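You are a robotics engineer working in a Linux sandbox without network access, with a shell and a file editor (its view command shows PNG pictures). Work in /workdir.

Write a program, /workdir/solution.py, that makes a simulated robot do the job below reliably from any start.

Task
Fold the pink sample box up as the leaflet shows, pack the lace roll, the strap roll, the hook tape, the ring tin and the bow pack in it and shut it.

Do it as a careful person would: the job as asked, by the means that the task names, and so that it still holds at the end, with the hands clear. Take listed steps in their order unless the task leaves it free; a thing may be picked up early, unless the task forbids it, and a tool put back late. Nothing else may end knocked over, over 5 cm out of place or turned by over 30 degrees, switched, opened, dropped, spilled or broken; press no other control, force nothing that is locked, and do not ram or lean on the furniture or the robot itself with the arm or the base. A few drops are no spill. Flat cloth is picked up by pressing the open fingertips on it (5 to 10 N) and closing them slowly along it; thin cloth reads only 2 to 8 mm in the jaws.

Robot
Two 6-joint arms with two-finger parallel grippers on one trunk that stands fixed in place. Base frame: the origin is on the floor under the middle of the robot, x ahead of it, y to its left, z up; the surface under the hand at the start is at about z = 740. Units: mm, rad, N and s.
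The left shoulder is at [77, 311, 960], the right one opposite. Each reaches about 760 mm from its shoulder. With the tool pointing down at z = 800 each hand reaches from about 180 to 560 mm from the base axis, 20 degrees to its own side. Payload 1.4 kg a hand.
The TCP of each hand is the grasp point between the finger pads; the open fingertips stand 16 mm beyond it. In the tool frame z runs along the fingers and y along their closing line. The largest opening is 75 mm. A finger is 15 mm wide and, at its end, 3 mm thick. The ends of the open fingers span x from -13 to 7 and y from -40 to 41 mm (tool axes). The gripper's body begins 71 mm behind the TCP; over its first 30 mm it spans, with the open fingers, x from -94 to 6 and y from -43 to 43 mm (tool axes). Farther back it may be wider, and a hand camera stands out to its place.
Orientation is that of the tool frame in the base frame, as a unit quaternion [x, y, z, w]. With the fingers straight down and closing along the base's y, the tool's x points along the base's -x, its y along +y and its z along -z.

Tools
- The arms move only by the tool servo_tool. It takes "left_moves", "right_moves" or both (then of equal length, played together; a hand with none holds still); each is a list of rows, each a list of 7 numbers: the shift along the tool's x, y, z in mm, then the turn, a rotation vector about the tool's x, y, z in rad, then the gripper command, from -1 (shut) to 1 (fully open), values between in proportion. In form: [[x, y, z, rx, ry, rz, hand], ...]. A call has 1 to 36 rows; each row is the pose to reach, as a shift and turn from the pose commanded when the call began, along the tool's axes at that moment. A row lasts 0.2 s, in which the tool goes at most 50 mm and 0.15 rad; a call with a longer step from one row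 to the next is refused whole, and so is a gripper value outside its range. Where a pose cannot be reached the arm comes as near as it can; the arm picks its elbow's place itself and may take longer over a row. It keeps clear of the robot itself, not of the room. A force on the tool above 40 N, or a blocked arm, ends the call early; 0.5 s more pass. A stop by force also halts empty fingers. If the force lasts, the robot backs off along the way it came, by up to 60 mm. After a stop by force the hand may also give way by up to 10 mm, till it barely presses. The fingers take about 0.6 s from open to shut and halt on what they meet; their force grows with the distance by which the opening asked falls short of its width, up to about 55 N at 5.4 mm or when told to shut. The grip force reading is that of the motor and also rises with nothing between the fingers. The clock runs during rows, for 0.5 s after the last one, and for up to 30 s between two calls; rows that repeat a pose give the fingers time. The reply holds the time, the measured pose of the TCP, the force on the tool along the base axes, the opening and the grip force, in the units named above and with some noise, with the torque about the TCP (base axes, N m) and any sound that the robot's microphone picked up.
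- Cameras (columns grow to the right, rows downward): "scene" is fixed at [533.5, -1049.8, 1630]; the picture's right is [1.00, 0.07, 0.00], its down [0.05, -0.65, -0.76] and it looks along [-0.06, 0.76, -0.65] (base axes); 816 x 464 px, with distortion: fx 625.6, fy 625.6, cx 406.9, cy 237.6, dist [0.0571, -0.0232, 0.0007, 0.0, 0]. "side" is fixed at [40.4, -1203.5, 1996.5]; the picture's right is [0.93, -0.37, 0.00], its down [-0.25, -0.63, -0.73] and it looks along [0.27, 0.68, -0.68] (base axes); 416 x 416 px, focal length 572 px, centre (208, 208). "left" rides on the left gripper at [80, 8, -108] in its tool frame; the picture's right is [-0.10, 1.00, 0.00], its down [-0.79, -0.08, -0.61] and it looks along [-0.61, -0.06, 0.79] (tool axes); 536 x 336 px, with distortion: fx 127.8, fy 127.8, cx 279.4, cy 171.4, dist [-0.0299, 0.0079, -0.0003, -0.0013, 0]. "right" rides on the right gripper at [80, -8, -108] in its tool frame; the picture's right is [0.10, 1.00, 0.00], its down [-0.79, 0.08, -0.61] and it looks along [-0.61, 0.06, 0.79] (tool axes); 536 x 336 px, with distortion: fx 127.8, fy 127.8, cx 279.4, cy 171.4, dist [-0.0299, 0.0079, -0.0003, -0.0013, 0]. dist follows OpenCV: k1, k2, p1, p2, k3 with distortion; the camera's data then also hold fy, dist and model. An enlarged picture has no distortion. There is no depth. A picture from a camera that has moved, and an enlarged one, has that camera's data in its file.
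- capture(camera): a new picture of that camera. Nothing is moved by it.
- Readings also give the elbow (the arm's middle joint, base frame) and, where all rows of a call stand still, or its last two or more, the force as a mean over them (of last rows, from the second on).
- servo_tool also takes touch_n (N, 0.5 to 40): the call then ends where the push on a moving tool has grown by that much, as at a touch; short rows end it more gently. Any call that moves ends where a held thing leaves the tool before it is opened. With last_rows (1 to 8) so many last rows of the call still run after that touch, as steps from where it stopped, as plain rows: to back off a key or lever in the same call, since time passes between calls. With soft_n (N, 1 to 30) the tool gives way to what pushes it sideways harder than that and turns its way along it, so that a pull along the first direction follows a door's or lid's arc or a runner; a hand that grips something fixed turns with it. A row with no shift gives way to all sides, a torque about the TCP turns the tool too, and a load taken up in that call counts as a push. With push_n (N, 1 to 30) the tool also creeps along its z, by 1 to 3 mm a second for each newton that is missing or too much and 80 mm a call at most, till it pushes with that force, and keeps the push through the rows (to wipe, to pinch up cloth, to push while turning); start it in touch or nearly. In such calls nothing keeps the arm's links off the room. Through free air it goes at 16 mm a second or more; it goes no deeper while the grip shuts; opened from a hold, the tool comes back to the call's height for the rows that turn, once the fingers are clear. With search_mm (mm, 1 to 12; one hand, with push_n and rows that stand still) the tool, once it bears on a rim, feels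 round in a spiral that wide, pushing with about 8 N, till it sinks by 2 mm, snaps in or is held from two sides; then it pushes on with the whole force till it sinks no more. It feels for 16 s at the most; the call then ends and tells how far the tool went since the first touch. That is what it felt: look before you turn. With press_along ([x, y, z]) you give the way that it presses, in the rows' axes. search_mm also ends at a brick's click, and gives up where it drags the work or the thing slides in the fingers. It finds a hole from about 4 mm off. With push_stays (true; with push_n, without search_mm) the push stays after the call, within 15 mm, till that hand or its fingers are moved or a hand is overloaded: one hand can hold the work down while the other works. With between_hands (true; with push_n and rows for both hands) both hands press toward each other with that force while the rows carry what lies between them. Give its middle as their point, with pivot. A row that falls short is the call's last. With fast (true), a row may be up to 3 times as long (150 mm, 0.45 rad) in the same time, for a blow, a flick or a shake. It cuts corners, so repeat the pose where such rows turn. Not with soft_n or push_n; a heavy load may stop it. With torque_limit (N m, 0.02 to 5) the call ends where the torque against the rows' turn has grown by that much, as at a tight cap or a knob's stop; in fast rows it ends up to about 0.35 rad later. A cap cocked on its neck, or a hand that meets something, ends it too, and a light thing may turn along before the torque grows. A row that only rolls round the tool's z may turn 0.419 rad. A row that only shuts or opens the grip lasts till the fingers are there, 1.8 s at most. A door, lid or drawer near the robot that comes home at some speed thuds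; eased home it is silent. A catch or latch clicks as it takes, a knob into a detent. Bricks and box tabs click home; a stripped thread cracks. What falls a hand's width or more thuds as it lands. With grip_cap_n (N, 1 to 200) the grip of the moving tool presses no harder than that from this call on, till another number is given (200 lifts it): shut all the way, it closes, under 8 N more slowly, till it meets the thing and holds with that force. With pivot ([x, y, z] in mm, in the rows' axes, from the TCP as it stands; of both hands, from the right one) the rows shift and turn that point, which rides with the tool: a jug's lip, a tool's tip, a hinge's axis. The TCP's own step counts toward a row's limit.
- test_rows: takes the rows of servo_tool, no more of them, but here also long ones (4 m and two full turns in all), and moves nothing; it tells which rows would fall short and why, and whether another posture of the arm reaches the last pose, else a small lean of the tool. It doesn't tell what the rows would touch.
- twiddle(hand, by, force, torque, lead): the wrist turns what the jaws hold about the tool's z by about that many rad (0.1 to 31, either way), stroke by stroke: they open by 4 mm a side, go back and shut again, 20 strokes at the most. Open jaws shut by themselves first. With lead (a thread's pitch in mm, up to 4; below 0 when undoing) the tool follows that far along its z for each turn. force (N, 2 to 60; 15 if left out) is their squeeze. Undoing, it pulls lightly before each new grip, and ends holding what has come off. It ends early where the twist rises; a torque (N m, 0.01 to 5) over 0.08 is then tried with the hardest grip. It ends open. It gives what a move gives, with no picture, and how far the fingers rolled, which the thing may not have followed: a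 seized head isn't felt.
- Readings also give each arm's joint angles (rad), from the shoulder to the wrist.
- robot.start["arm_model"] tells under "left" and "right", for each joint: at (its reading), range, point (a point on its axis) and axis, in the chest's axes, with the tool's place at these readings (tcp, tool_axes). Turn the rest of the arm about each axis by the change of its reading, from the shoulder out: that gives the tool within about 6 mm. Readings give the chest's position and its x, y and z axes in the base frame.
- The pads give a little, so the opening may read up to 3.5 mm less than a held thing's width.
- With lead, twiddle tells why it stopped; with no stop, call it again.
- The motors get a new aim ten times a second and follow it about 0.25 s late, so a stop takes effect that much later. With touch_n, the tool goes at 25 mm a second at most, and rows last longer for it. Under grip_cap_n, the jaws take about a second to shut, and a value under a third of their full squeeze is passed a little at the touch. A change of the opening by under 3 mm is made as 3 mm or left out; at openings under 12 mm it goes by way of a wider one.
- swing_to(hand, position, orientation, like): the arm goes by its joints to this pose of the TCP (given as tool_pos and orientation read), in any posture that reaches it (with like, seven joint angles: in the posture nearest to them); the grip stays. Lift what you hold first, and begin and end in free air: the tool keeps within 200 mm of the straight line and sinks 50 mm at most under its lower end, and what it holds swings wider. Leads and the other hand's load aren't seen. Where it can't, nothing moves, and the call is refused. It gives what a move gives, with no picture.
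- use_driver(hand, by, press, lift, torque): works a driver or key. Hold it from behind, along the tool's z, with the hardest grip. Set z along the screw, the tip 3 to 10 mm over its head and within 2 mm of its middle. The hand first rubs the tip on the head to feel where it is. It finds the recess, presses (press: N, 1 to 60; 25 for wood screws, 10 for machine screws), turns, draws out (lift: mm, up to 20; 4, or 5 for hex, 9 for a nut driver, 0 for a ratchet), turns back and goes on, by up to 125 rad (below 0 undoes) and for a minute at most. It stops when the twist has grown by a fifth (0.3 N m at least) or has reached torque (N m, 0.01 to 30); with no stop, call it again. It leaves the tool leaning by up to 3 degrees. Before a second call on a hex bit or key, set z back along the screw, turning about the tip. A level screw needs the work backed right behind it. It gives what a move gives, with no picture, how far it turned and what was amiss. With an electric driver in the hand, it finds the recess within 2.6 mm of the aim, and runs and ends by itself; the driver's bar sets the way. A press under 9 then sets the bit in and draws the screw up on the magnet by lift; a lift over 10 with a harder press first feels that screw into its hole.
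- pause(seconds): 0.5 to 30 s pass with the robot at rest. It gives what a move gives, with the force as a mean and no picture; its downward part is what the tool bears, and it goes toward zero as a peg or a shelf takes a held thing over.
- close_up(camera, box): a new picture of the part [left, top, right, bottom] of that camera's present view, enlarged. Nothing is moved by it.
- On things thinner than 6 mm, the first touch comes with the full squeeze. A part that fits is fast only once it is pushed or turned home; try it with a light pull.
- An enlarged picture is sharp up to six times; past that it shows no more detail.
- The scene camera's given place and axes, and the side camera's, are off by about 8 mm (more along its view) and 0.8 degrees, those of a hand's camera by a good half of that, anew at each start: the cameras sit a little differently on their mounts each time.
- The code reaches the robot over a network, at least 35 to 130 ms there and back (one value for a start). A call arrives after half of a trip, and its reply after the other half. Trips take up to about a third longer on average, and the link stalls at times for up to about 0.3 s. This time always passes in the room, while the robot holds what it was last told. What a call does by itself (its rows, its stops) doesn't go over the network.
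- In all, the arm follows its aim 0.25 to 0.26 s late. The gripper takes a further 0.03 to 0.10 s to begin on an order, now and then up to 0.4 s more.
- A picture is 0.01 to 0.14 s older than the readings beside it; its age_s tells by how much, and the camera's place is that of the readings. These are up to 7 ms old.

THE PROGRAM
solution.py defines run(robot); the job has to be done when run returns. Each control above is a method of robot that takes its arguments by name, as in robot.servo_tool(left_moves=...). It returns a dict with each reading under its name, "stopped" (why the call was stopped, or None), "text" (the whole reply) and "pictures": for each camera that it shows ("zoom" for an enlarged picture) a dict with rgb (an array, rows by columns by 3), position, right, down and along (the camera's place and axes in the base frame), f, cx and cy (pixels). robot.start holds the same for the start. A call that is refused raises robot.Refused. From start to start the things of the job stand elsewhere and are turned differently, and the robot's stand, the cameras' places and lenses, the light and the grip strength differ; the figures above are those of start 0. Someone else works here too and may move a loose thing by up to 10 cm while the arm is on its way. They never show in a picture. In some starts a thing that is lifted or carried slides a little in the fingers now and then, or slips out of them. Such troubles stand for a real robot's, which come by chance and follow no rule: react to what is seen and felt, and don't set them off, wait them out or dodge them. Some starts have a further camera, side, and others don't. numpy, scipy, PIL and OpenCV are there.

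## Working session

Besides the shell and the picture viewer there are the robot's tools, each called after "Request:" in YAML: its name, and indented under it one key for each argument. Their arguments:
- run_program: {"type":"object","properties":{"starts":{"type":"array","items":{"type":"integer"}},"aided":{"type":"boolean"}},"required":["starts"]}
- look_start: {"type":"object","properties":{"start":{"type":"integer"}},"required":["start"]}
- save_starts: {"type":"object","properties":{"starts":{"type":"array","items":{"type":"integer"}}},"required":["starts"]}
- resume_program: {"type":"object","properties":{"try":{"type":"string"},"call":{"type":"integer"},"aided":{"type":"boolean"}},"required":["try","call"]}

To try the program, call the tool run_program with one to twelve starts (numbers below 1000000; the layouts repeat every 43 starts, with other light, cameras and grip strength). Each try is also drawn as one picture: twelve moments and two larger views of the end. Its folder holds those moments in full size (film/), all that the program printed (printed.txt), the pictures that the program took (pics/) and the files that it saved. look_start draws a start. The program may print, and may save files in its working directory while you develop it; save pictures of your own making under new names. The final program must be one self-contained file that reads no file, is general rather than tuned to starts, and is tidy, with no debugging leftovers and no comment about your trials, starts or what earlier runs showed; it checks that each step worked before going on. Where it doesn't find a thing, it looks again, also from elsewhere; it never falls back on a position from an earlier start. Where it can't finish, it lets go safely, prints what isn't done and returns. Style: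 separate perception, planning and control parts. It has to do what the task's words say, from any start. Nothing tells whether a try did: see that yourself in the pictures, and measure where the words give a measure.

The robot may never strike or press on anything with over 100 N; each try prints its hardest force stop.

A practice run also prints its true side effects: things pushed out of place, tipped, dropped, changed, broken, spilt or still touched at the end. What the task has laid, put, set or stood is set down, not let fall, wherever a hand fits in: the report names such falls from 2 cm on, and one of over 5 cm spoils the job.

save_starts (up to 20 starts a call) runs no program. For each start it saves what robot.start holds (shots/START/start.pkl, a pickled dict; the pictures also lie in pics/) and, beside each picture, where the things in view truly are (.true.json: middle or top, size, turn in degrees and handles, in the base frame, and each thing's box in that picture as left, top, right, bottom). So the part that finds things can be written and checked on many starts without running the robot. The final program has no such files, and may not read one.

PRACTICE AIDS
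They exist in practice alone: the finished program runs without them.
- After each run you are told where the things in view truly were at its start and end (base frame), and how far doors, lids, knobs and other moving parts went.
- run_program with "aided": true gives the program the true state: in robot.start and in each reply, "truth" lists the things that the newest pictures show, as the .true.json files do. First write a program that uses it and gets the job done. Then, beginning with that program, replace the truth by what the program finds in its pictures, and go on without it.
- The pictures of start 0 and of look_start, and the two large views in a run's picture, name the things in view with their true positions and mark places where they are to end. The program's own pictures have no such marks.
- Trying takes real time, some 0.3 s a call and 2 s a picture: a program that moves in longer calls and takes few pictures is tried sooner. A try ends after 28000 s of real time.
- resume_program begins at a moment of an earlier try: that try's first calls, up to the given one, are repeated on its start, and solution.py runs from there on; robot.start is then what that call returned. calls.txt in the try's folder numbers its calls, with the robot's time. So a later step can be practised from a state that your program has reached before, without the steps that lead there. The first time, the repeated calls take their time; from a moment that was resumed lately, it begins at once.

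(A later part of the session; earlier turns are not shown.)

```bash
cd /workdir; cat n/e_moves.py
```

```text
# ---------------------------------------------------------------------------
# Planning: the moves, each in many variants. A move has an arm, a dislike,
# and stages by which it is judged.
# ---------------------------------------------------------------------------

def crease_of(carton, name, along=0.0):
    """A point of a panel's crease, and the way out from it while the panel lies flat."""
    panel = PANELS[name]
    T = carton.frame(panel.parent)
    return apply(T, panel.crease + panel.axis * (panel.edge @ panel.axis + along)), T[:3, :3] @ panel.out


def peak_for(rest):
    """How far a crease has to be bent so that it springs back to this angle."""
    return rest / 0.66 + 14


class Straddle:
    """One hand across a crease: one finger stands on the parent panel, the other lifts the edge."""

    TILT = 32
    LEANS = -12, -6, 0, 6, 12

    def __init__(self, arm, name, side, lean, along, press=22):
        self.arm, self.name, self.side, self.lean, self.along = arm, name, side, lean, along
        self.effort = 1.3 if name == "lid flap" else 1.08 if "wing" in name else 1      # short, wide panels are stiffer
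        self.press = press * self.effort
        self.panels = (name, "inner wall") if name == "wall top" else (name,)
        self.depth = sum(PANELS[panel].depth for panel in self.panels)
        self.dislike = abs(lean) / 60 + (lean / 24) ** 2 + abs(along) / 300 + (22 - press) / 8

    def rest(self, carton):
        return sum(carton.folds[panel] for panel in self.panels)

    def axes(self, out, tilt):
        return frame(out * sind(tilt) - Z * cosd(tilt), y=(out * cosd(tilt) + Z * sind(tilt)) * self.side) \
            @ rot(self.lean * DEG * Y)

    def stand(self, carton, tilt, inset, height, width, press=0, ask=None):
        """The inner fingertip `inset` inside the crease and `height` over the card."""
        crease, out = crease_of(carton, self.name, self.along)
        axes = self.axes(out, tilt)
        tip = np.array([5 * np.clip(-10 * axes[2, 0], -1, 1), -self.side * width / 2, 16])
        return aim_tip(axes, crease - out * inset + Z * (CARD / 2 + height), ask, -Z * press, tip)

    def clasp(self, carton, angle, radius, ask=None):
        """The fingers flat on both faces of the panel, their tips `radius` from the crease."""
        crease, out = crease_of(carton, self.name, self.along)
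        return aim_tip(self.axes(out, angle - 90), crease + radius * (out * cosd(angle) + Z * sind(angle)), ask)

    def inset(self, rest):
        return min(68 - self.depth * cosd(rest), 0.7 * self.depth)

    def span(self, rest, tilt):
        """The opening at which the edge stays where it met the outer finger."""
        inset = self.inset(rest)
        rise = min(0.85, (max(0, self.depth * sind(rest) - 2) + inset * sind(tilt)) / self.depth)
        return self.depth * np.sqrt(1 - rise ** 2) + inset * cosd(tilt)

    def opening(self, inset, angle):
        """The opening at which the fully tilted hand has the panel at this angle."""
        beyond = (angle - 90 - self.TILT) * DEG
        if beyond < 0:
            return inset * cosd(self.TILT) - self.depth * np.sin(beyond) + CARD / 2
        return inset * (cosd(self.TILT) - sind(self.TILT) * np.tan(beyond)) + CARD / 2 / np.cos(beyond)

    def stances(self, carton, inset, steps):
        touch = self.panels + (PANELS[self.name].parent,)
        return [Stage(self.stand(carton, tilt, inset, 0, width, self.press), carton, touch, width) for tilt, width in steps]

    def stages(self, carton):
        return self.stances(carton, self.inset(self.rest(carton)), ((-5, 75), (self.TILT, 45), (self.TILT, 25)))

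    @classmethod
    def need(cls, arms, carton, name):
        reach = 25 if "wing" in name or name == "wall top" else 56
        return Need(carton, [cls(arm, name, side, lean, along * reach, press) for arm in arms for side in (1, -1)
                             for lean in cls.LEANS for along in (-1, -0.5, 0, 0.5, 1) for press in (22, 19.5)])


class Overfold(Straddle):
    """The same grip from farther inside: the outer fingertip passes over the crease and presses the panel down."""

    LEANS = -24, -16, -8, 0, 8, 16, 24

    def inset(self, rest):
        return min(69 - self.depth * cosd(rest), 48 if "wing" in self.name else 52)

    def stages(self, carton):
        return self.stances(carton, self.inset(self.rest(carton)), ((10, 75), (self.TILT, 28)))


class Clasp:
    """A standing panel between the fingers: to draw the box to a place by it, or to bend it back."""

    def __init__(self, grip, ends):
        self.arm, self.grip, self.ends = grip.arm, grip, ends
        self.dislike = abs(grip.lean) / 60 + abs(grip.along) / 150

    def aim(self, carton, height=0, ask=None):
        return shifted_aim(self.grip.clasp(carton, carton.folds[self.grip.name], 17, ask), Z * height)

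    def stages(self, carton):
        return [Stage(self.aim(state), state, (self.grip.name,), 30) for state in self.ends]

    @classmethod
    def need(cls, arms, names, states):
        return Need(states[0], [cls(Straddle(arm, name, side, lean, along), states) for arm in arms for name in names
                                for side in (1, -1) for lean in range(-30, 31, 10) for along in (-30, 0, 30)])


class Hold:
    """Fingertips pressed on a panel that lies on the table: both if the hand stands level, else shut."""

    def __init__(self, arm, spot, turn, lean, press, tilt=0, places=()):
        self.arm, self.spot, self.turn, self.lean, self.tilt, self.press = arm, spot, turn, lean, tilt, press
        self.width, self.places = 0 if tilt else 60, places
        self.dislike = np.hypot(lean, tilt) / 60 + 0.2 * bool(tilt)

    def aim(self, carton, height=0, pressing=False):
        axes = carton.place[:3, :3] @ frame(-Z, x=heading(self.turn * DEG)) @ rot([self.tilt * DEG, self.lean * DEG, 0])
        tip = np.array([5 * np.clip(-10 * axes[2, 0], -1, 1), -3 * np.sign(axes[2, 1]) * bool(self.tilt), 16])
        return aim_tip(axes, apply(carton.place, [*self.spot, CARD + height]), self.width, -Z * self.press * pressing, tip)

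    def stages(self, carton):
        flat = [name for name in ("base", "front wall", "wall top", "inner wall", "back wall", "lid") if abs(carton.folds[name]) < 10]
        return [Stage(self.aim(state, 0, True), state, flat) for state in [carton] + [carton.placed(p) for p in self.places]]

    @classmethod
    def options(cls, arms, spots, press, tilts=(0,), places=()):
        return [cls(arm, spot, turn, lean, press, tilt, places) for arm in arms for spot in spots for turn in range(0, 360, 30)
                for lean in (-24, -12, 0, 12, 24) for tilt in tilts]


def roles(arms, carton, direction):
    """The arm on the side to which this direction of the box points, and the other one."""
    return arms[::-1] if (carton.place[:3, :3] @ direction)[1] < 0 else arms


class Roll:
    """An ear taken from above between the fingers and turned about its crease."""

    def __init__(self, arm, name, side, lean, first):
        self.arm, self.name, self.side, self.lean, self.first = arm, name, side, lean, first
        self.last = 154 if "back" in name else 143
        self.dislike = abs(lean) / 50 + (first / 40 if first < 30 else 0)

    def aim(self, carton, angle, height=0, ask=None):
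        panel = PANELS[self.name]
        T = carton.folded({self.name: angle, panel.parent: 88 if angle > 30 else 94}).frame(self.name)
        up = X * np.sign(panel.edge[0])
        axes = frame(-up, x=panel.out * self.side) @ rot(self.lean * DEG * Y)
        point = panel.crease + up * 125 + panel.out * (34 + 6 * self.side)
        return aim_tip(T[:3, :3] @ axes, apply(T, point) + Z * height, ask)

    def stages(self, carton):
        touch = (self.name, PANELS[self.name].parent)
        return [Stage(self.aim(carton, a), carton.folded({self.name: a}), touch, 20) for a in (self.first, self.last, 70)]

    @classmethod
    def need(cls, arms, carton, name):
        rest = carton.folds[name]
        rolls = [cls(arm, name, side, lean, first) for arm in arms for side in (1, -1) for lean in range(-24, 25, 8)
                 for first in ((0, 10, 20) if rest < 15 else (rest,))]
        spots = [(x, y) for x in (-40, 40) for y in (-150, -110, -40, 40, 160, 240)]
        return Need(carton, rolls, Hold.options(arms, spots, 12))


class RollOver:
    """The leading fingertip lifts the front strip by its edge, stands the wall up and rolls the rest in."""

    # inset from the crease, height, tilt, opening, push inward, push down, wall's fold, fold of the two top creases
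    LIFT = [(-108, 4, -25, 0, 0, 0, 0, 25), (-95, 3, -25, 0, 0, 0, 0, 25), (-81, 3, -25, 0, 3, 0, 0, 28),
            (-76, 13, -25, 0, 4, -1.5, 4, 36), (-68, 24, -25, 0, 4, -2, 10, 40), (-48, 46, -25, 0, 4.5, -1.5, 30, 45),
            (-33, 57, -25, 0, 4.5, 0, 45, 45), (-18, 63, -25, 0, 4.5, 1, 60, 45), (0, 65, -25, 0, 5, 2.5, 75, 45),
            (18, 62, -24, 0, 5, 4, 90, 52)]
    ROLL = [(24, 58, -20, 44, 1.5, 7, 90, 66), (25, 47, -18, 44, 1, 10, 90, 95), (23, 41, -12, 28, 0, 10, 90, 112),
            (21, 27, -5, 25, 0, 9, 90, 140), (20, 12, 0, 23, 0, 5, 90, 160), (20, 8, 0, 23, 0, 3, 90, 160)]
    PANELS = "front wall", "wall top", "inner wall", "left front ear", "right front ear"

    def __init__(self, arm, side, lean, along):
        self.arm, self.grip = arm, Straddle(arm, "front wall", side, lean, along)
        self.dislike = self.grip.dislike + abs(along) / 100

    def aim(self, carton, step, ask=None):
        inset, height, tilt, width, inward, down = step[:6]
        aim = self.grip.stand(carton, tilt, inset, height - CARD, width, ask=width if ask is None else ask)
        aim.force = inward * carton.place[:3, 1] - down * Z
        return aim

    def stages(self, carton):
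        return [Stage(self.aim(carton, step), carton.folded({"front wall": step[6], "wall top": step[7] / 2, "inner wall": step[7] / 2}),
                      self.PANELS) for step in self.LIFT[2::3] + self.LIFT[-1:]]

    @classmethod
    def need(cls, arms, carton):
        arm, helper = roles(arms, carton, -Y)
        return Need(carton, [cls(arm, side, lean, along) for side in (1, -1) for lean in range(-24, 25, 8) for along in (-20, 0, 20)],
                    Hold.options([helper], list(itertools.product((-20, 0, 20), (20, 35))), 20, (-25, 0, 25)))


class WingLift:
    """A standing wing lightly between the fingers, in which it may swivel, carried up along the lid's arc."""

    TOP = 56

    def __init__(self, arm, name, side, lean, follow):
        self.arm, self.follow = arm, follow
        self.grip = Straddle(arm, name, side, lean, 20 * PANELS[name].axis[1])
        self.dislike = abs(lean) / 60 + (1 - follow) / 2

    @staticmethod
    def raised(carton, angle):
        return carton.folded({"back wall": 0.75 * angle, "lid": 0.25 * angle})

    def aim(self, carton, angle, ask=None):
        flat = self.raised(carton, 0)
        clasp = self.grip.clasp(flat, carton.folds[self.grip.name], 15)
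        T = self.raised(carton, angle).frame("lid")
        tool = T @ inverse(flat.frame("lid")) @ clasp.tool
        swivel = about(carton.place[:3, 0], apply(tool, [0, 0, 6]), -(1 - self.follow) * angle * DEG)
        return Aim(swivel @ tool, ask, T[:3, 2] * min(1.5, angle / 25))

    def stages(self, carton):
        return [Stage(self.aim(carton, a), self.raised(carton, a), (self.grip.name,), 20) for a in (0, self.TOP / 2, self.TOP)]

    @classmethod
    def need(cls, arms, carton):
        arm, helper = roles(arms, carton, Y)
        return Need(carton, [cls(arm, name, side, lean, follow) for name in ("right lid wing", "left lid wing") for side in (1, -1)
                             for lean in (-20, -10, 0, 10, 20) for follow in (0.2, 0.5, 0.8)],
                    Hold.options([helper], list(itertools.product((-30, 0, 30), (10, 40))), 12, (-20, 0, 20)))


class LidPush:
    """Fingertips under the lid's front corner, then on its outer face ever nearer to the hinge."""

    # back wall's fold, lid's fold, the tip's distance from the hinge (0: under the corner), tilt, push, extra push down
    RAISE = [(10, 2, 0, -30, 0.3, 0), (23, 6, 0, -30, 0.8, 0), (35, 8, 0, -30, 1, 0), (48, 11, 131, -30, 1.3, 0),
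             (65, 12, 122, -30, 1.5, 0.3), (80, 12, 92, -30, 2, 1), (90, 13, 62, -30, 3, 1.5), (90, 22, 48, -28, 4, 1.5)]
    SHUT = [(90, 40, 48, -30, 3.5, 1), (90, 54, 49, -32, 3, 0)]

    def __init__(self, arm, side, lean, along, shutting):
        self.arm, self.grip = arm, Straddle(arm, "back wall", side, lean, along)
        self.steps, self.width = (self.RAISE + self.SHUT, 36) if shutting else (self.RAISE, 0)
        self.dislike = abs(lean) / 60 + abs(along) / 100

    @staticmethod
    def state(carton, step):
        return carton.folded({"back wall": step[0], "lid": step[1]})

    def aim(self, carton, step):
        distance, tilt, push, down = step[2:]
        T, out, lid = self.state(carton, step).frame("lid"), carton.place[:3, 1], PANELS["lid"]
        point = apply(T, [self.grip.along, lid.crease[1] + (distance or lid.depth), 0])
        if not distance:
            point = point + 22 * (out * sind(tilt) - Z * cosd(tilt))
        tip = [0, -(self.width / 2 + 3) * self.grip.side, 16]
        return aim_tip(self.grip.axes(out, tilt), point, self.width, push * T[:3, 2] - down * Z, tip)

    def stance(self, carton, lid, press, brace=0):
        """Both fingertips on the lid: the rear one, near the hinge, holds the box; the front one sets the lid's angle."""
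        point = apply(self.state(carton, (90, lid)).frame("lid"), [self.grip.along, PANELS["lid"].crease[1] + 9, 0])
        force = -press * Z - brace * carton.place[:3, 1]
        return aim_tip(self.grip.axes(carton.place[:3, 1], lid - 90), point, 36, force, [0, 19.5 * self.grip.side, 16])

    def from_rest(self, carton):
        """The steps from where the lid rests now."""
        wall, lid = carton.folds["back wall"], carton.folds["lid"]
        first = (wall, lid, 0 if wall + lid < 60 else 131, -30, 0, 0)
        return [first] + [step for step in self.steps if step[0] + step[1] > wall + lid + 8]

    def stages(self, carton):
        steps, touch = self.from_rest(carton), ("lid", "lid flap", "back wall")
        stages = [Stage(self.aim(carton, step), self.state(carton, step), touch) for step in steps[::-2] + steps[:1]]
        if self.width:
            stages.append(Stage(self.stance(carton, 92, 22), self.state(carton, (90, 90)), NAMES))
        return stages

    @classmethod
    def need(cls, arms, carton, shutting):
        arm, helper = roles(arms, carton, Y)
        variants = list(itertools.product((1, -1), range(-24, 25, 8), (-1, 0, 1)))
        helpers = [Tuck(helper, side, lean, 30 * along) for side, lean, along in variants] if shutting else \
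            Hold.options([helper], list(itertools.product((-20, 0, 20), (-20, 0))), 16, (-25, 0, 25))
        return Need(carton, [cls(arm, side, lean, 25 * along, shutting) for side, lean, along in variants], helpers)


class Tuck:
    """Shut fingers that first bear on the front wall's top, then push the flap in behind it."""

    def __init__(self, arm, side, lean, along):
        self.arm, self.roll = arm, RollOver(arm, side, lean, along)
        self.dislike = self.roll.dislike

    def aim(self, carton, height=0, pressing=False):
        return self.roll.aim(carton, (3, 48 + height, -22, 0, 3 * pressing, 13 * pressing))

    def push(self, carton, lid, flap, force=0, away=0):
        T, grip = carton.folded({"back wall": 90, "lid": lid, "lid flap": flap}).frame("lid flap"), self.roll.grip
        point = apply(T, [-grip.along, PANELS["lid flap"].crease[1] + 25, -away])
        return aim_tip(grip.axes(-carton.place[:3, 1], -38), point, 0, force * carton.place[:3, 1], [0, -3 * grip.side, 16])

    def stages(self, carton):
        touch = RollOver.PANELS + ("lid flap",)
        return [Stage(aim, carton, touch) for aim in (self.aim(carton, 0, True), self.push(carton, 77, 102, 5))]


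class Grasp:
    """The fingers round a thing that stands at some place: to pick it up there, or to set it down."""

    LEANS = -50, -43, -35, -24, -12, 0, 12, 24, 36

    def __init__(self, arm, thing, place, turn, lean, play):
        self.arm, self.thing, self.place, self.turn, self.lean = arm, thing, place, turn, lean
        self.span = thing.size[int(turn % 180 == 0)]
        self.width = min(75, self.span + play)
        self.kind = arm, lean, self.span        # what has to stay the same while the thing is held
        self.dislike = abs(lean) / 80 + 0.5 * (self.span > 56) + 0.3 * (10 < play < 20)

    def aim(self, height=0, ask=None, place=None):
        place = self.place if place is None else place
        axes = place[:3, :3] @ frame(-Z, x=heading(self.turn * DEG)) @ rot(self.lean * DEG * Y)
        return aim_tip(axes, place[:3, 3] + Z * (10.5 + 6 * abs(sind(self.lean)) + height), ask, tip=np.array([-1, 0, 9]))

    def stages(self, carton):
        return [Stage(self.aim(height), carton, ("base",), self.width) for height in (0, 14, 55)]

    @classmethod
    def need(cls, hands, carton, thing, place, plays):
        """`hands` are pairs of an arm and a lean."""
        return Need(carton, [cls(arm, thing, place, turn, lean, play) for arm, lean in hands
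                             for turn in range(0, 360, 20 if thing.is_round else 90) for play in plays])


def lies_inside(carton, thing):
    """Whether a thing is in the box and leaves room for the lid's wings and flap."""
    x, y = apply(inverse(carton.place), thing.corners()).T[:2]
    return np.abs(x).max() < 93 and -66 < y.min() and y.max() < 79


def slots(carton, thing, things, anywhere):
    """Free places in the box, each with its dislike: the middle for the smallest thing, the corners for the others."""
    smallest = thing.radius == min(other.radius for other in things)
    spots = [(x, y, 1.0 * smallest) for x in (-55, 55) for y in (-33, 33)] + [(0, 0, 1.5 * (not smallest))]
    if anywhere:
        spots = [(x, y, 1.5 - np.hypot(x, y) / 60) for x in range(-60, 61, 20) for y in range(-36, 37, 18)]
    places = [(carton.place @ level(x, y + 2, CARD, yaw), dislike + yaw / 4) for x, y, dislike in spots
              for yaw in ([0] if thing.is_round else [0, np.pi / 2])]
    return [(place, dislike) for place, dislike in places
            if all(other.gaps(np.pad(thing.corners(place), ((0, 0), (0, 1)))).min() > 4
                   and length(other.place[:2, 3] - place[:2, 3]) > 40 for other in things if other.packed)]


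def free_spots(planner, thing, sweep):
    """Places on the table for a thing, out of the box's way and within easy reach, each with its dislike."""
    room = planner.room
    spots = plane_grid(np.arange(max(room.near_edge + 55, 260), 650, 30), np.arange(room.ends[0] + 55, room.ends[1] - 60, 30),
                       room.height).reshape(-1, 3)
    balls = np.c_[spots, np.full(len(spots), thing.radius)]
    berth = planner.berth(spots, thing.radius, sweep)
    free = (berth > 8) & (room.thing_gaps(balls, [thing]) > 32) & (room.leaflet_gaps(balls) > 70)
    stretch = np.hypot(spots[:, 0] - 60, np.abs(spots[:, 1]) - 300)
    dislikes = length(spots - thing.place[:3, 3]) / 400 + np.maximum(0, 70 - berth) / 60 + np.maximum(0, stretch - 440) / 100
    return [(level(*spots[i], yaw), dislikes[i]) for i in np.flatnonzero(free)[np.argsort(dislikes[free])[:8]]
            for yaw in ([0] if thing.is_round else np.arange(4) * np.pi / 4)]
```

```bash
cd /workdir; cat n/d_control.py; cat w/verbose.py; cat w/y2.py; cat w/practice.py
```

```text
# ---------------------------------------------------------------------------
# Control: soft arms brought to true poses, with set forces
# ---------------------------------------------------------------------------

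class Aim:
    """A true tool pose; the force that the point `tip` is to exert there; the opening to ask for."""

    def __init__(self, tool, width=None, force=None, tip=TIP):
        self.tool, self.width, self.tip = tool, width, np.asarray(tip, float)
        self.force = np.zeros(3) if force is None else force


def aim_tip(axes, point, width=None, force=None, tip=TIP):
    return Aim(pose(axes, point - axes @ tip), width, force, tip)


def shifted_aim(aim, shift):
    return Aim(shifted(aim.tool, shift), aim.width, None, aim.tip)


class Arm:
    def __init__(self, side, start):
        self.side, self.sign = side, 1 if side == "left" else -1
        self.kin = Kinematics(start, side)
        self.mount, self.offsets, self.flex = np.eye(4), np.zeros(6), LINK_FLEX.copy()
        self.eye, self.cast = np.eye(4), np.zeros(2)        # its camera's misplacement and colour cast
        self.bias = np.zeros(6)
        self.read(start)
        self.resync()
        self.opening, self.adrift = min(75.0, self.width), False

    def read(self, reply):
        key = self.side + "_"
        if key + "tool_pos" in reply:
            self.reading = pose(Rotation.from_quat(reply[key + "orientation"]).as_matrix(), reply[key + "tool_pos"])
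            self.q = self.kin.solve(self.reading)[0]
            self.force = np.array(reply.get(key + "mean force", reply[key + "ft_force"]))
            self.width, self.squeeze = reply[key + "width"], reply[key + "finger_force"]

    def resync(self):
        """Take the measured pose for the commanded one, as the robot does (to within some mm) at a stop."""
        self.commanded, self.wanted, self.passed = self.reading.copy(), self.q.copy(), self.q.copy()
        self.load, self.play = np.zeros(6), np.zeros(6)
        self.aim = Aim(self.true())

    def pose_at(self, q, load=0):
        """Where the tool truly is at these joint readings."""
        return self.mount @ self.kin.forward(q + self.offsets + self.flex * (self.kin.gravity(q) - load))

    def true(self):
        return self.pose_at(self.q, self.load)

    def joints(self, tool):
        """The joint readings at which the tool truly has this pose, and their margin."""
        q, margin = self.kin.solve(inverse(self.mount) @ tool)
        q = q - self.offsets
        q = q - self.flex * self.kin.gravity(q)
        return q, np.minimum(margin, self.kin.margin(q))

    def pushing(self, q, tip, force):
        """The joints to command so that the tip exerts a force at these joints, and the torques of that force."""
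        T, points, axes = self.kin.chain(q)
        torques = np.sum(np.cross(axes, carry(T, tip)[..., None, :] - points) * force[..., None, :], -1) / 1000
        return q + torques * (1 / STIFFNESS + self.flex), torques

    def row(self, q, opening):
        """The row for these joints, led through the backlash, and the pose that it commands."""
        self.play = np.clip(self.play + 2 * (q - self.passed), -BACKLASH, BACKLASH)
        self.passed = q
        T = self.kin.forward(q + self.play)
        step = inverse(self.commanded) @ T
        return [*map(float, step[:3, 3]), *map(float, rotvec(step[:3, :3])), float(np.clip(opening / 37.5 - 1, -1, 1))], T


class Rig:
    """Both arms of the robot."""

    def __init__(self, robot):
        self.robot = robot
        self.arms = Arm("left", robot.start), Arm("right", robot.start)
        self.clicks = 0

    def other(self, arm):
        return self.arms[arm is self.arms[0]]

    def call(self, name, **arguments):
        reply = getattr(self.robot, name)(**arguments)
        for arm in self.arms:
            arm.read(reply)
        self.clicks += sum(line.count("click") for line in reply["text"].splitlines() if line.startswith("heard"))
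        return reply

    def move(self, paths, step=30, turn=0.12, hold=0, swing=False, **options):
        """Lead arms through aims, straight or (swing) by their joints."""
        step, turn = min(step, 38), min(turn, 0.125)
        tracks = {arm: [(arm.wanted, arm.opening)] for arm in paths}
        for aims in zip(*paths.values()):
            legs = {}
            for arm, aim in zip(paths, aims):
                start, opening = tracks[arm][-1]
                end = start
                if aim.tool is not None:
                    arm.goal = arm.joints(aim.tool)[0]
                    end, arm.load = arm.pushing(arm.goal, aim.tip, aim.force)
                    end, arm.aim = end + arm.bias, aim
                    if arm.kin.margin(end) < -0.02:
                        raise Trouble("the %s arm does not reach so far" % arm.side)
                legs[arm] = start, end, opening if aim.width is None else aim.width
            count = max(self.rows_needed(arm, *legs[arm][:2], step, turn, swing) for arm in paths)
            for arm, (start, end, opening) in legs.items():
                tracks[arm] += [(q, opening) for q in self.leg(arm, start, end, count, swing)]
        tracks = {arm: track[1:] + track[-1:] * hold for arm, track in tracks.items()}
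        for first in range(0, len(next(iter(tracks.values()))), 36):
            rows = {arm: [arm.row(*point) for point in track[first:first + 36]] for arm, track in tracks.items()}
            reply = self.call("servo_tool", **{arm.side + "_moves": [r[0] for r in rows[arm]] for arm in paths}, **options)
            for arm in paths:
                arm.commanded = rows[arm][-1][1]
                arm.wanted, arm.opening = tracks[arm][first + len(rows[arm]) - 1]
            if reply["stopped"] or "out of reach" in reply["text"]:
                reason = reply["stopped"] or "out of reach"
                for arm in paths:
                    arm.adrift = True
                    if reply["stopped"]:
                        arm.resync()
                raise (Slip if "left the tool" in reason else Trouble)("a move fell short: " + reason)

    @staticmethod
    def leg(arm, start, end, count, swing):
        shares = np.arange(1, count) / count
        if swing:
            return [start + t * (end - start) for t in shares] + [end]
        A, B = arm.kin.forward(start), arm.kin.forward(end)
        return [arm.kin.solve(between(A, B, t))[0] for t in shares] + [end]

    def rows_needed(self, arm, start, end, step, turn, swing):
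        probes = 6 if swing else 1
        poses = [arm.kin.forward(q) for q in [start] + self.leg(arm, start, end, probes, swing)]
        strides = [inverse(A) @ B for A, B in zip(poses, poses[1:])]
        need = max(max(length(D[:3, 3]) / step, length(rotvec(D[:3, :3])) / turn) for D in strides)
        return max(1, int(np.ceil(need * probes)))

    def anchor(self, arm):
        """In free air, after a move that fell short: have the robot and the arm's model agree on the commanded pose again."""
        if arm.adrift:
            arm.adrift, target = False, arm.reading.copy()
            try:
                self.call("swing_to", hand=arm.side, position=target[:3, 3].tolist(), like=np.insert(arm.q, 2, 0).tolist(),
                          orientation=Rotation.from_matrix(target[:3, :3]).as_quat().tolist())
            except self.robot.Refused:
                target = arm.reading.copy()
            arm.resync()
            arm.commanded = target

    def settle(self, arm, tolerance=0.8):
        """In free air: trim the command until the tool rests on its aim."""
        for _ in range(3):
            miss = inverse(arm.aim.tool) @ arm.true()
            if length(miss[:3, 3]) + 50 * length(rotvec(miss[:3, :3])) < tolerance:
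                return
            arm.bias = np.clip(arm.bias + 0.7 * (arm.goal - arm.q), -0.04, 0.04)
            self.move({arm: [Aim(arm.aim.tool, tip=arm.aim.tip)]}, hold=2)

    def grip(self, arm, width, hold=0, **options):
        self.move({arm: [Aim(None, width)]}, hold=hold, **options)

    def shift(self, arm, vector, **options):
        """Take the force off the tool, then move it without turning."""
        shares = (0, 1) if arm.aim.force.any() else (1,)
        self.move({arm: [Aim(shifted(arm.aim.tool, share * vector), tip=arm.aim.tip) for share in shares]}, **options)

    def wait(self, seconds):
        self.call("pause", seconds=seconds)


def peek(arm, tag=''):
    """Where the fingertips are, by the camera against the true carton."""
    e = LOG['job'].eyes; v = e.shoot(arm, edge_points(e.carton)); t = true_carton()
    doubt = np.r_[[2 * DEG] * 3, [8] * 3, [0.3] * len(NAMES)]
    f = Fit(v.without(e.room.things), t, doubt, v.tool[:3, 3]).refine()
    T = inverse(f.carton.place) @ v.tool; R = inverse(t.place) @ v.tool
    tips = lambda T: apply(T, [[0, s * arm.width / 2, 16] for s in (1, -1)])
    say('     peek', tag, '%.2f' % f.share, 'cam', *tips(T), 'read', *tips(R), ' '.join('%s=%.0f' % (short(k), a) for k, a in t.folds.items() if abs(a) > 1), 'box', t.place[:2, 3])
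VERBOSE = [False]
@wrap(Rig, 'move')
def _(old, self, paths, **k):
    try: return old(self, paths, **k)
    finally:
        if VERBOSE[0]:
            for a in paths:
                P = LOG['job'].carton.place; Pi = inverse(P)
                say('    mv', a.side[0], 'tip', apply(Pi @ a.true(), a.aim.tip), 'aim', apply(Pi @ a.aim.tool, a.aim.tip), 'rot', Pi[:3, :3] @ rotvec(a.true()[:3, :3] @ a.aim.tool[:3, :3].T) / DEG,
                    'F', (Pi[:3, :3] @ a.force).round(), 'w %.1f/%.0f ask %.0f' % (a.width, a.squeeze, a.opening))
                if VERBOSE[0] > 1 and a.aim.force.any(): peek(a)

def alpha(arm, name):
    LOG['job'].rig.call('close_up', camera=arm.side, box=[150, 40, 410, 200]); return LOG['truth'][name]['now']
def main(job):
    job.survey()
    steps = job.side_steps()
    grip = job.arrange(steps, 0)[0]; arm = grip.arm; sk = job.skills; rig = job.rig
    sk.park(job.rig.other(arm))
    sk.approach(arm, lambda carton: grip.stand(carton, 0, grip.inset(grip.rest(carton)), 30, 75, ask=75), 3)
    for cap, ask, rows, press, dip in ((11, 18, 3, 22, 3), (11, 0, 3, 22, 3), (14, 0, 3, 22, 3), (17, 0, 3, 22, 3), (14, 0, 1, 22, 3), (14, 0, 8, 22, 3), (17, 0, 3, 28, 3), (20, 0, 3, 28, 3)):
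        carton = sk.carton; inset = grip.inset(0)
        def stand(tilt, width, press=press, ask=None, height=0): return grip.stand(carton, tilt, inset, height, width, press, ask)
        rig.move({arm: [stand(-dip, 75, 0, 75, 6 + dip)]}, step=15, hold=1); rig.settle(arm)
        rig.move({arm: [stand(-dip, 75, 0), stand(-dip, 75)]}, step=10, hold=1)
        rig.move({arm: [stand(-dip, grip.span(0, 0), ask=ask)]}, hold=4, grip_cap_n=cap)
        out = ['%.1f/%.0f' % (arm.width, arm.squeeze)]
        slack = arm.width - grip.span(0, 0)
        if slack > -14:
            rig.move({arm: [stand(t, grip.span(0, t) + slack) for t in np.linspace(-dip, 7, rows + 1)[1:]]}, step=30)
            for k in range(4):
                out.append('| %.1f %.1f/%.0f' % (alpha(arm, grip.name), arm.width, arm.squeeze))
                if k == 0: peek(arm)
                rig.wait(1)
        say('EXP', cap, ask, rows, press, dip, *out)
        rig.move({arm: [stand(7, 75, ask=75)] * 3}, step=8)
        rig.move({arm: [stand(7, 75, 0), stand(0, 75, 0, height=30)]}, step=22, turn=0.1, hold=1)
        sk.look(arm, 6)

# ---- practice scaffolding (logging only) ----
import pickle, time, base64, zlib, traceback
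np.set_printoptions(precision=1, suppress=True, linewidth=200)
def short(k): return ''.join(w[0] for w in k.split()) if ' ' in k else k
ARMKEYS = 'adrift mount offsets flex eye cast bias commanded wanted passed play load opening goal reading q width'.split()
def state_of(job):
    e = job.eyes; r = job.room
    return copy.deepcopy(dict(arms=[{**{k: getattr(a, k) for k in ARMKEYS if hasattr(a, k)}, 'aim_': vars(a.aim)} for a in job.arms],
        cams=[{k: v for k, v in vars(e.cameras[a]).items() if k != 'arm'} for a in job.arms],
        carton=e.carton and (e.carton.place, e.carton.folds), spreads=e.spreads, outcomes=e.outcomes, clicks=job.rig.clicks,
        room={k: v for k, v in vars(r).items() if k != 'things'}, things=[(t.place, t.packed) for t in r.things], n=LOG['n'], gauge=LOG['gauge']))
def restore(job, s):
    e = job.eyes; s = copy.deepcopy(s)
    for a, d, c in zip(job.arms, s['arms'], s['cams']):
        aim = d.pop('aim_'); vars(a).update(d); a.aim = Aim(None); vars(a.aim).update(aim); vars(e.cameras[a]).update(c, arm=a)
    e.carton = s['carton'] and Carton(*s['carton']); e.spreads, e.outcomes, job.rig.clicks = s['spreads'], s['outcomes'], s['clicks']
    vars(job.room).update(s['room']); LOG['gauge'] = s.get('gauge', np.eye(4))
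    for t, (p, k) in zip(job.room.things, s['things']): t.place, t.packed, t.seen = p, k, p is not None
LOG = dict(moves=[], n=0, truth={}, fresh=[], shots=[], states={}, job=None, time=0, old={}, gauge=np.eye(4))
def say(*a):
    if LOG.get('offline') or a[0] in ('FINISHED', 'FAILED'): print('%d/%ds' % (LOG['n'], LOG['time']), *a, flush=True)
    if not LOG.get('offline'): print('%d/%ds' % (LOG['n'], LOG['time']), *a, file=open('log.txt', 'a'), flush=True)
def flush():
    if LOG.get('offline'): return
    pickle.dump(dict(shots=LOG['shots'], states=LOG['states'], kin=[vars(a.kin) for a in LOG['job'].arms]), open('log.pkl', 'wb'))
def true_carton():
    T = LOG['truth']; b = T.get('pink sample box')
    return b and Carton(LOG['gauge'] @ level(*b['centre'][:2], 740, b['yaw'] * DEG), {k: t['now'] for k, t in T.items() if 'now' in t})
def wrap(cls, name):
    def deco(f):
        old = getattr(cls, name); setattr(cls, name, lambda *a, **k: f(old, *a, **k))
    return deco
@wrap(Rig, 'call')
def _(old, self, name, **k):
    r = old(self, name, **k); LOG['n'] += 1; LOG['time'] = r.get('time_s', LOG['time'])
    if name == 'close_up':
        LOG['reply'] = r; LOG['fresh'] = [t['name'].replace('pink sample box ', '') for t in r.get('truth', [])]
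        for t in r.get('truth', []): LOG['truth'][t['name'].replace('pink sample box ', '')] = t
    else:
        extra = [l for l in r['text'].split('\n') if not l.startswith(('left_', 'right_', 'time_s', 'chest', 'stops so', 'left joints', 'right joints'))]
        if extra: say('NOTE', extra)
    return r
@wrap(Eyes, 'shoot')
def _(old, self, arm, points=None, box=None):
    v = old(self, arm, points, box)
    if not LOG.get('offline'):
        p = dict(LOG['reply']['pictures']['zoom']); p['rgb'] = cv2.imencode('.png', p['rgb'])[1]
        LOG['shots'].append(dict(n=LOG['n'], side=arm.side, picture=p, state=state_of(LOG['job']), truth=dict(LOG['truth']), fresh=LOG['fresh'], doing=LOG['job'].doing))
        v.shot = LOG['shots'][-1]
    return v
def errors(c):
    t = true_carton()
    if not t: return ''
    bad = ' '.join('%s:%+.0f' % (short(k), c.folds[k] - t.folds[k]) for k in NAMES if k in LOG['fresh'] and abs(c.folds[k] - t.folds[k]) > 1.6)
    return 'err %s %.1f %s' % (c.place[:3, 3] - t.place[:3, 3], wrapped(yaw_of(c.place) - yaw_of(t.place)) / DEG, bad)
@wrap(Eyes, 'track')
def _(old, self, view, drift):
    t0 = time.process_time(); ok = old(self, view, drift); f = self.fit; c = f.carton
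    if hasattr(view, 'shot'): view.shot['drift'] = drift
    ch = ' '.join('%s=%.0f' % (short(k), v) for k, v in c.folds.items() if abs(v - LOG['old'].get(k, 0)) > 2.5)
    if ok: LOG['old'] = {k: v if abs(v - LOG['old'].get(k, 0)) > 2.5 else LOG['old'].get(k, 0) for k, v in c.folds.items()}
    say(' see', view.arm.side[0], '' if ok else 'BAD', '%.2f/%d/%.2f' % (f.share, f.support.sum(), f.stray), '(%d %d %d)' % (*c.place[:2, 3], yaw_of(c.place) / DEG), ch, '|', errors(c), '%.1fs' % (time.process_time() - t0))
    return ok
@wrap(Eyes, 'sight_blank')
def _(old, self, view):
    ok = old(self, view)
    if hasattr(view, 'shot'): view.shot['blank'] = True
    if ok and true_carton(): LOG['gauge'] = self.carton.place @ inverse(true_carton().place) @ LOG['gauge']
    say(' blank', view.arm.side[0], ok, ('miss %.1f' % self.calibration.miss[-1], len(self.calibration.sightings), len(self.calibration.places), str(self.carton.place[:3, 3])) if ok else '')
    return ok
def thing_error(t):
    T = LOG['truth'].get(t.name)
    if t.place is None or not T: return '%s -' % t.name
    return '%s %s%s%s' % (t.name.split()[0], t.place[:2, 3] - apply(LOG['gauge'], T['centre'])[:2], '' if t.is_round else ' %.0f' % ((yaw_of(t.place) / DEG - T['yaw'] + 90) % 180 - 90), ' TILT %s' % T['tilt'] if T['tilt'] else '')
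@wrap(Eyes, 'find_things')
def _(old, self, views, reach=None):
    things = [t for t in self.room.things if not t.seen]; m = old(self, views, reach); say(' things', '; '.join(thing_error(t) + ' %.2f' % t.score for t in things)); return m
@wrap(Eyes, 'find_room')
def _(old, self, views):
    ok = old(self, views); r = self.room; say(' room', ok, r.near_edge, np.array(r.ends), r.leaflet_foot, np.array(r.leaflet_span), [a.cast.round(2).tolist() for a in self.rig.arms]); return ok
@wrap(Eyes, 'spot')
def _(old, self, view, thing, reach=None):
    s, p = old(self, view, thing, reach)
    if reach and reach < 50:
        t = copy.copy(thing); t.place = p; say(' spot %.2f' % s, thing_error(t), 'moved', p[:2, 3] - thing.place[:2, 3])
        if hasattr(view, 'shot'): view.shot['spot'] = thing.name, reach
    return s, p
def describe(m):
    d = {**vars(getattr(m, 'roll', m)), **vars(m)}; d = {**(vars(d['grip']) if 'grip' in d else {}), **d}
    return '%s(%s %s)' % (type(m).__name__, m.arm.side[0], ' '.join('%s=%s' % (k, d[k]) for k in ('name', 'side', 'lean', 'along', 'spot', 'turn', 'tilt', 'first', 'follow') if k in d))
for _name in 'raise_panel overfold bend_back draw drag fold_ear lock_front crease_lid stand_lid shut_lid transfer'.split():
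    @wrap(Skills, _name)
    def _(old, self, *a, _name=_name):
        say('>>', _name, ' '.join(describe(m) if hasattr(m, 'arm') else str(m) for m in a), 'cost %.1f' % LOG.get('cost', -1))
        try: return old(self, *a)
        except Trouble as t:
            say('TROUBLE', str(t)[:100]); [say('      ', m[2]) for m in LOG['moves'][-3:]]; raise
        finally: flush()
@wrap(Planner, 'meet')
def _(old, self, *a):
    r = old(self, *a); LOG['cost'] = r[0]; return r
@wrap(Planner, 'grasps')
def _(old, self, *a):
    r = old(self, *a); LOG['cost'] = r[0]; return r
@wrap(Planner, 'best_place')
def _(old, self, carton, *a):
    t0 = time.process_time(); cost = LOG.get('cost', -1); p, things = old(self, carton, *a)
    say('best_place from cost %.1f:' % cost, None if p is None else 'stay' if p is carton.place else (p[:2, 3], round(yaw_of(p) / DEG)), [t.name for t in things or []], '%.0fs' % (time.process_time() - t0)); return p, things
@wrap(Planner, 'route')
def _(old, self, arm, *a):
    way, cost = old(self, arm, *a)
    if cost > 2.5: say('route', arm.side, 'cost %.1f' % cost)
    return way, cost
@wrap(Skills, 'stroke')
def _(old, self, grip, dip, squeeze, peak):
    n = LOG['n']; r = old(self, grip, dip, squeeze, peak)
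    say('  stroke dip %d sq %.0f peak %.0f' % (dip, squeeze, peak), r, ' '.join(w for k, w, _ in LOG['moves'] if k > n and not w.startswith('7') ), 'true %.0f' % grip.rest(true_carton()) if true_carton() else '')
    return r
@wrap(Rig, 'move')
def _(old, self, paths, **k):
    try: return old(self, paths, **k)
    finally:
        for a in paths:
            P = inverse(LOG['job'].skills.carton.place)
            LOG['moves'] = LOG['moves'][-15:] + [(LOG['n'], '%.1f/%.0f' % (a.width, a.squeeze), '%d %s tip %s aim %s F %s ask %.0f w %.1f/%.0f' % (
                LOG['n'], a.side[0], apply(P @ a.true(), a.aim.tip).round(), apply(P @ a.aim.tool, a.aim.tip).round(), (P[:3, :3] @ a.force).round(), a.opening, a.width, a.squeeze))]
def mark(job):
    LOG['states'][LOG['n']] = state_of(job); say('== state:', job.doing)
@wrap(Job, 'arrange')
def _(old, self, *a):
    mark(self); return old(self, *a)
@wrap(Job, 'pack')
def _(old, self, thing):
    if not thing.packed: self.doing = thing.name; mark(self)
    return old(self, thing)
RESUME = None
def main(job): job.run()
def run(robot):
    if RESUME:
        s = pickle.loads(zlib.decompress(base64.b64decode(RESUME))); LOG['n'] = s['n']
        Camera.__init__, keep = lambda *a: None, Camera.__init__
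        robot.start.setdefault('pictures', {}).update({k: robot.start['pictures'].get(k) for k in SIDES})
        job = Job(robot); Camera.__init__ = keep; restore(job, s); job.survey = lambda: None
        for a in job.arms: a.read(robot.start)
    else:
        job = Job(robot)
    LOG['job'] = job
    for t in robot.start.get('truth', []): LOG['truth'][t['name'].replace('pink sample box ', '')] = t
    try:
        main(job); say('FINISHED')
    except (Trouble, robot.Refused) as t:
        say('FAILED', job.doing, repr(t))
    except Exception:
        traceback.print_exc(file=__import__('sys').stdout)
    finally:
        mark(job); flush()
```

```bash
cd /workdir; grep -n "def lock_front" -A62 src/f_job.py; grep -n "LIFT\b\|ROLL\b" src/*.py | head
```

```text
225:    def lock_front(self):
226-        rig = self.rig
227-        arm = self.nearer_arm(-Y)
228-        spots = [(x, y) for x in (-20, 0, 20) for y in (20, 35)]
229-        _, roll, hold = self.pair(RollOver.options(arm), Hold.options(rig.other(arm), spots, 20, (-25, 0, 25)), "front wall")
230-        self.park(arm)
231-        self.hold_down(hold)
232-        carton = self.eyes.look()
233-        self.travel(arm, shifted_aim(roll.aim(carton, roll.LIFT[0]), Z * 8))
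234-        rig.settle(arm)
235-        for part in (roll.LIFT[:5], roll.LIFT[5:]):
236-            rig.move({arm: [roll.aim(carton, step) for step in part]}, step=8)
237-            self.eyes.look("lift", arm, "side", 130)
238-        rig.move({arm: [roll.aim(carton, roll.ROLL[0])]}, step=8)
239-        self.eyes.look("roll", arm, "side", 130)
240-        self.let_up(hold)
241-        self.park(hold.arm)
242-        self.eyes.look("roll", arm, half=130)
243-        for step in roll.ROLL[1:]:
244-            rig.move({arm: [roll.aim(carton, step)]}, step=8)
245-            self.eyes.look("roll", arm, half=130)
246-        clicks = rig.clicks
247-        for cap in (25, 40, 200):
248-            if arm.width > 14:
249-                rig.move({arm: [roll.aim(carton, (12, 10, 0, 15, 0, 1), ask=0)]}, step=8, hold=4, grip_cap_n=cap)
250-                self.eyes.look("shut", arm, half=130)
251-        if arm.width > 14:
252-            raise Trouble("the inner wall would not go home")
253-        self.seat_tabs(roll, carton, clicks)
254-
255-    def seat_tabs(self, roll, carton, clicks):
256-        """Stroke the double wall downward in a light grip until its tabs click, then press on its top."""
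257-        rig, arm = self.rig, roll.arm
258-        for attempt in range(4):
259-            rig.move({arm: [roll.aim(carton, (8, 12, 0, 10, 0, 0), ask=28)] * 2 + [roll.aim(carton, (17, 32, 0, 28, 0, 0))]}, step=15, hold=1)
260-            rig.grip(arm, 0, hold=4, grip_cap_n=10 + 2 * attempt)
261-            rig.move({arm: [roll.aim(carton, (8, 12, 0, 10, 0, 22), ask=0)]}, step=8, hold=3)
262-            self.eyes.look("drag", arm, half=130)
263-            if rig.clicks >= clicks + 2:
264-                break
265-        rig.move({arm: [roll.aim(carton, (8, 8, 0, 10, 0, 0), ask=0), roll.aim(carton, (17, 8, 0, 28, 0, 0))]}, step=15, hold=1)
266-        self.press_top(roll, carton)
267-
268-    def press_top(self, roll, carton):
269-        rig, arm = self.rig, roll.arm
270-        rig.move({arm: [roll.aim(carton, (17, 62, 0, 28, 0, 0))]}, step=20)
271-        carton = self.eyes.look("up", arm, half=130)
272-        rig.move({arm: [roll.aim(carton, (3, 58, 0, 0, 0, 0))]}, step=15, hold=3, grip_cap_n=10)
273-        rig.settle(arm)
274-        rig.move({arm: [roll.aim(carton, (3, 48, 0, 0, 0, 0)), roll.aim(carton, (3, 48, 0, 0, 0, 22))]}, step=8, hold=3)
275-        self.eyes.look("press", arm, half=130)
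276-        rig.move({arm: [roll.aim(carton, (3, 48, 0, 0, 0, 0)), roll.aim(carton, (3, 80, 0, 0, 0, 0))]}, step=20)
277-        self.eyes.look("done", arm, half=130)
278-
279-    def crease_lid(self):
280-        """Lift the lid by its flap so far that it stays off the table."""
281-        rig, arm = self.rig, self.nearer_arm(Y)
282-        spots = [(x, y) for x in (-30, 0, 30) for y in (10, 40)]
283-        _, lift, hold = self.pair(WingLift.options(arm), Hold.options(rig.other(arm), spots, 12, (-20, 0, 20)), "lid")
284-        self.park(arm)
285-        self.hold_down(hold)
286-        carton = self.eyes.look()
287-        self.travel(arm, shifted_aim(lift.aim(carton, 0, 30), Z * 45))
src/e_plan.py:238:    LIFT = [(-108, 4, -25, 0, 0, 0, 0, 25), (-95, 3, -25, 0, 0, 0, 0, 25), (-81, 3, -25, 0, 3, 0, 0, 28),
src/e_plan.py:242:    ROLL = [(24, 58, -20, 44, 1.5, 7, 90, 66), (25, 47, -18, 44, 1, 10, 90, 95), (23, 41, -12, 28, 0, 10, 90, 112),
src/e_plan.py:258:                for step in steps or self.LIFT[2::3] + self.LIFT[-1:]]
src/f_job.py:233:        self.travel(arm, shifted_aim(roll.aim(carton, roll.LIFT[0]), Z * 8))
src/f_job.py:235:        for part in (roll.LIFT[:5], roll.LIFT[5:]):
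src/f_job.py:238:        rig.move({arm: [roll.aim(carton, roll.ROLL[0])]}, step=8)
src/f_job.py:243:        for step in roll.ROLL[1:]:
```

```bash
cd /workdir; for s in 0 8 3 5; do echo start $s; grep '== state' runs/061_start$s/log.txt | tr '\n' ';' | cut -c1-900; echo; done; python3 w/lg.py 061 0 355 460 | cut -c1-1500; cat w/mk.py
```

```text
start 0
67/104s == state: bending up the right side;110/158s == state: bending up the right side;127/187s == state: creasing the right side;171/243s == state: creasing the right side;204/307s == state: bending up the left side;237/359s == state: creasing the left side;262/404s == state: folding in the left front ear;285/446s == state: folding in the right back ear;309/488s == state: folding in the right front ear;343/569s == state: folding in the left back ear;365/612s == state: bending up the wall top;399/666s == state: locking the front wall;446/728s == state: locking the front wall;491/816s == state: locking the front wall;550/955s == state: locking the front wall;596/1018s == state: locking the front wall;645/1083s == state: bending up the right lid wing;678/1144s == state: bending up the right lid wing;724/1226s == state: creasing the right lid wing;740/1254s == state: bending up the left l

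start 8
66/112s == state: bending up the left side;112/195s == state: creasing the left side;145/261s == state: bending up the right side;201/332s == state: bending up the right side;218/360s == state: creasing the right side;234/387s == state: folding in the right back ear;255/431s == state: folding in the left front ear;276/471s == state: folding in the left back ear;297/512s == state: folding in the right front ear;369/658s == state: bending up the wall top;414/728s == state: locking the front wall;461/793s == state: locking the front wall;508/858s == state: locking the front wall;541/898s == state: locking the front wall;574/938s == state: locking the front wall;607/978s == state: locking the front wall;642/1050s == state: locking the front wall;

start 3
69/118s == state: bending up the right side;108/193s == state: creasing the right side;131/241s == state: bending up the left side;210/367s == state: creasing the left side;237/416s == state: folding in the left front ear;257/457s == state: folding in the right back ear;280/499s == state: folding in the right front ear;335/622s == state: folding in the left back ear;355/663s == state: bending up the wall top;386/717s == state: locking the front wall;426/780s == state: locking the front wall;473/877s == state: locking the front wall;523/967s == state: locking the front wall;563/1030s == state: bending up the left lid wing;608/1104s == state: creasing the left lid wing;624/1131s == state: bending up the right lid wing;643/1159s == state: bending up the right lid wing;662/1186s == state: bending up the right lid wing;684/1219s == state: bending up the right lid wing;706/1251s == state: bend

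start 5
66/104s == state: bending up the right side;120/192s == state: bending up the right side;197/322s == state: creasing the right side;223/370s == state: bending up the left side;258/407s == state: bending up the left side;305/487s == state: creasing the left side;329/532s == state: folding in the right front ear;349/570s == state: folding in the left front ear;382/649s == state: folding in the left back ear;402/688s == state: folding in the right back ear;422/727s == state: bending up the wall top;457/784s == state: locking the front wall;502/846s == state: locking the front wall;552/916s == state: locking the front wall;599/1009s == state: locking the front wall;647/1104s == state: locking the front wall;694/1169s == state: bending up the right lid wing;731/1235s == state: creasing the right lid wing;744/1265s == state: bending up the left lid wing;779/1307s == state: bending up the left 

##### 061_start0
 {ls=83 lbe=86 E5,4,0.1}
365 >> raise_panel (l wall top 1 L0 A0) 20 100 cost 0. {wt=5 iw=5 !wt:-5,iw:+6} d3s16p100 66.3/14 56.1/7 =10; {wt=9 iw=8 !wt:-8,iw:+9} d2s16p100 65.5/14 53.5/6 =16; {wt=12 !wt:-9,iw:+10,lfe:+11} d2s18p100 65.2/16 50.7/7 44.1/16 =21;
399 >> lock_front RollOver(l front wall 1 L0 A0) Hold(r L12 (20, 35) T330 t0) cost 1.7 {lfe=73 !wt:-10} { !wt:-9,iw:+8}
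415 route right cost 22.9
423 TROUBLE the inner wall has not gone home
423 421 l tip [ 1. -62. 45.] aim [ 0. -62. 12.] F [ 3. -2. 21.] ask 23 w 22.6/0
423 422 l tip [ 1. -62. 45.] aim [ 0. -62. 8.] F [-3. -1. 19.] ask 23 w 22.6/0
423 423 l tip [ 1. -59. 46.] aim [ 0. -70. 10.] F [ 1. 0. 16.] ask 0 w 0/13 {fw=47 wt=24 iw=24 rfe=90 lfe=90 !wt:-32,iw:+23,rfe:+5} {wt=27 iw=27 rs=90 !wt:-28,iw:+26,rfe:+5}
438 things lace [-2.3 1.6] 0.61; strap [-2.7 -1.5] 0.54; hook [-1.7 -1.1] 0.28; ring [ 1.5 -2.4] 0.40; bow [4. 1.8] 3 0.64 {rfe=93 lfe=83 !wt:-29,iw:+25,rfe:+9} { !wt:-27,iw:+26,rfe:+9}
446 things hook [-1.7 -1.1] 0.75; ring [ 1. -2.9] 0.67
446 >> lock_front RollOver(l front wall 1 L0 A0) Hold(r L12 (20, 35) T330 t0) cost 1.9 {rfe=86 !wt:-27,iw:+26} {rbe=86 !wt:-28,iw:+25}
"""mk.py [final] | [extra.py] [run:start:call] : build solution.py"""
import sys,glob,pickle,zlib,base64
parts=''.join(open(f).read() for f in sorted(glob.glob('/workdir/n/*.py')))
if sys.argv[1:]!=['final']:
    parts+=open('/workdir/w/practice.py').read()
    for a in sys.argv[1:]:
        if ':' in a:
            r,st,n=map(int,a.split(':')); s=pickle.load(open('/workdir/runs/%03d_start%d/log.pkl'%(r,st),'rb'))['states'][n]
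            parts+='RESUME=%r\n'%base64.b64encode(zlib.compress(pickle.dumps(s)))
        else: parts+=open(a).read()
open('/workdir/solution.py','w').write(parts)
```

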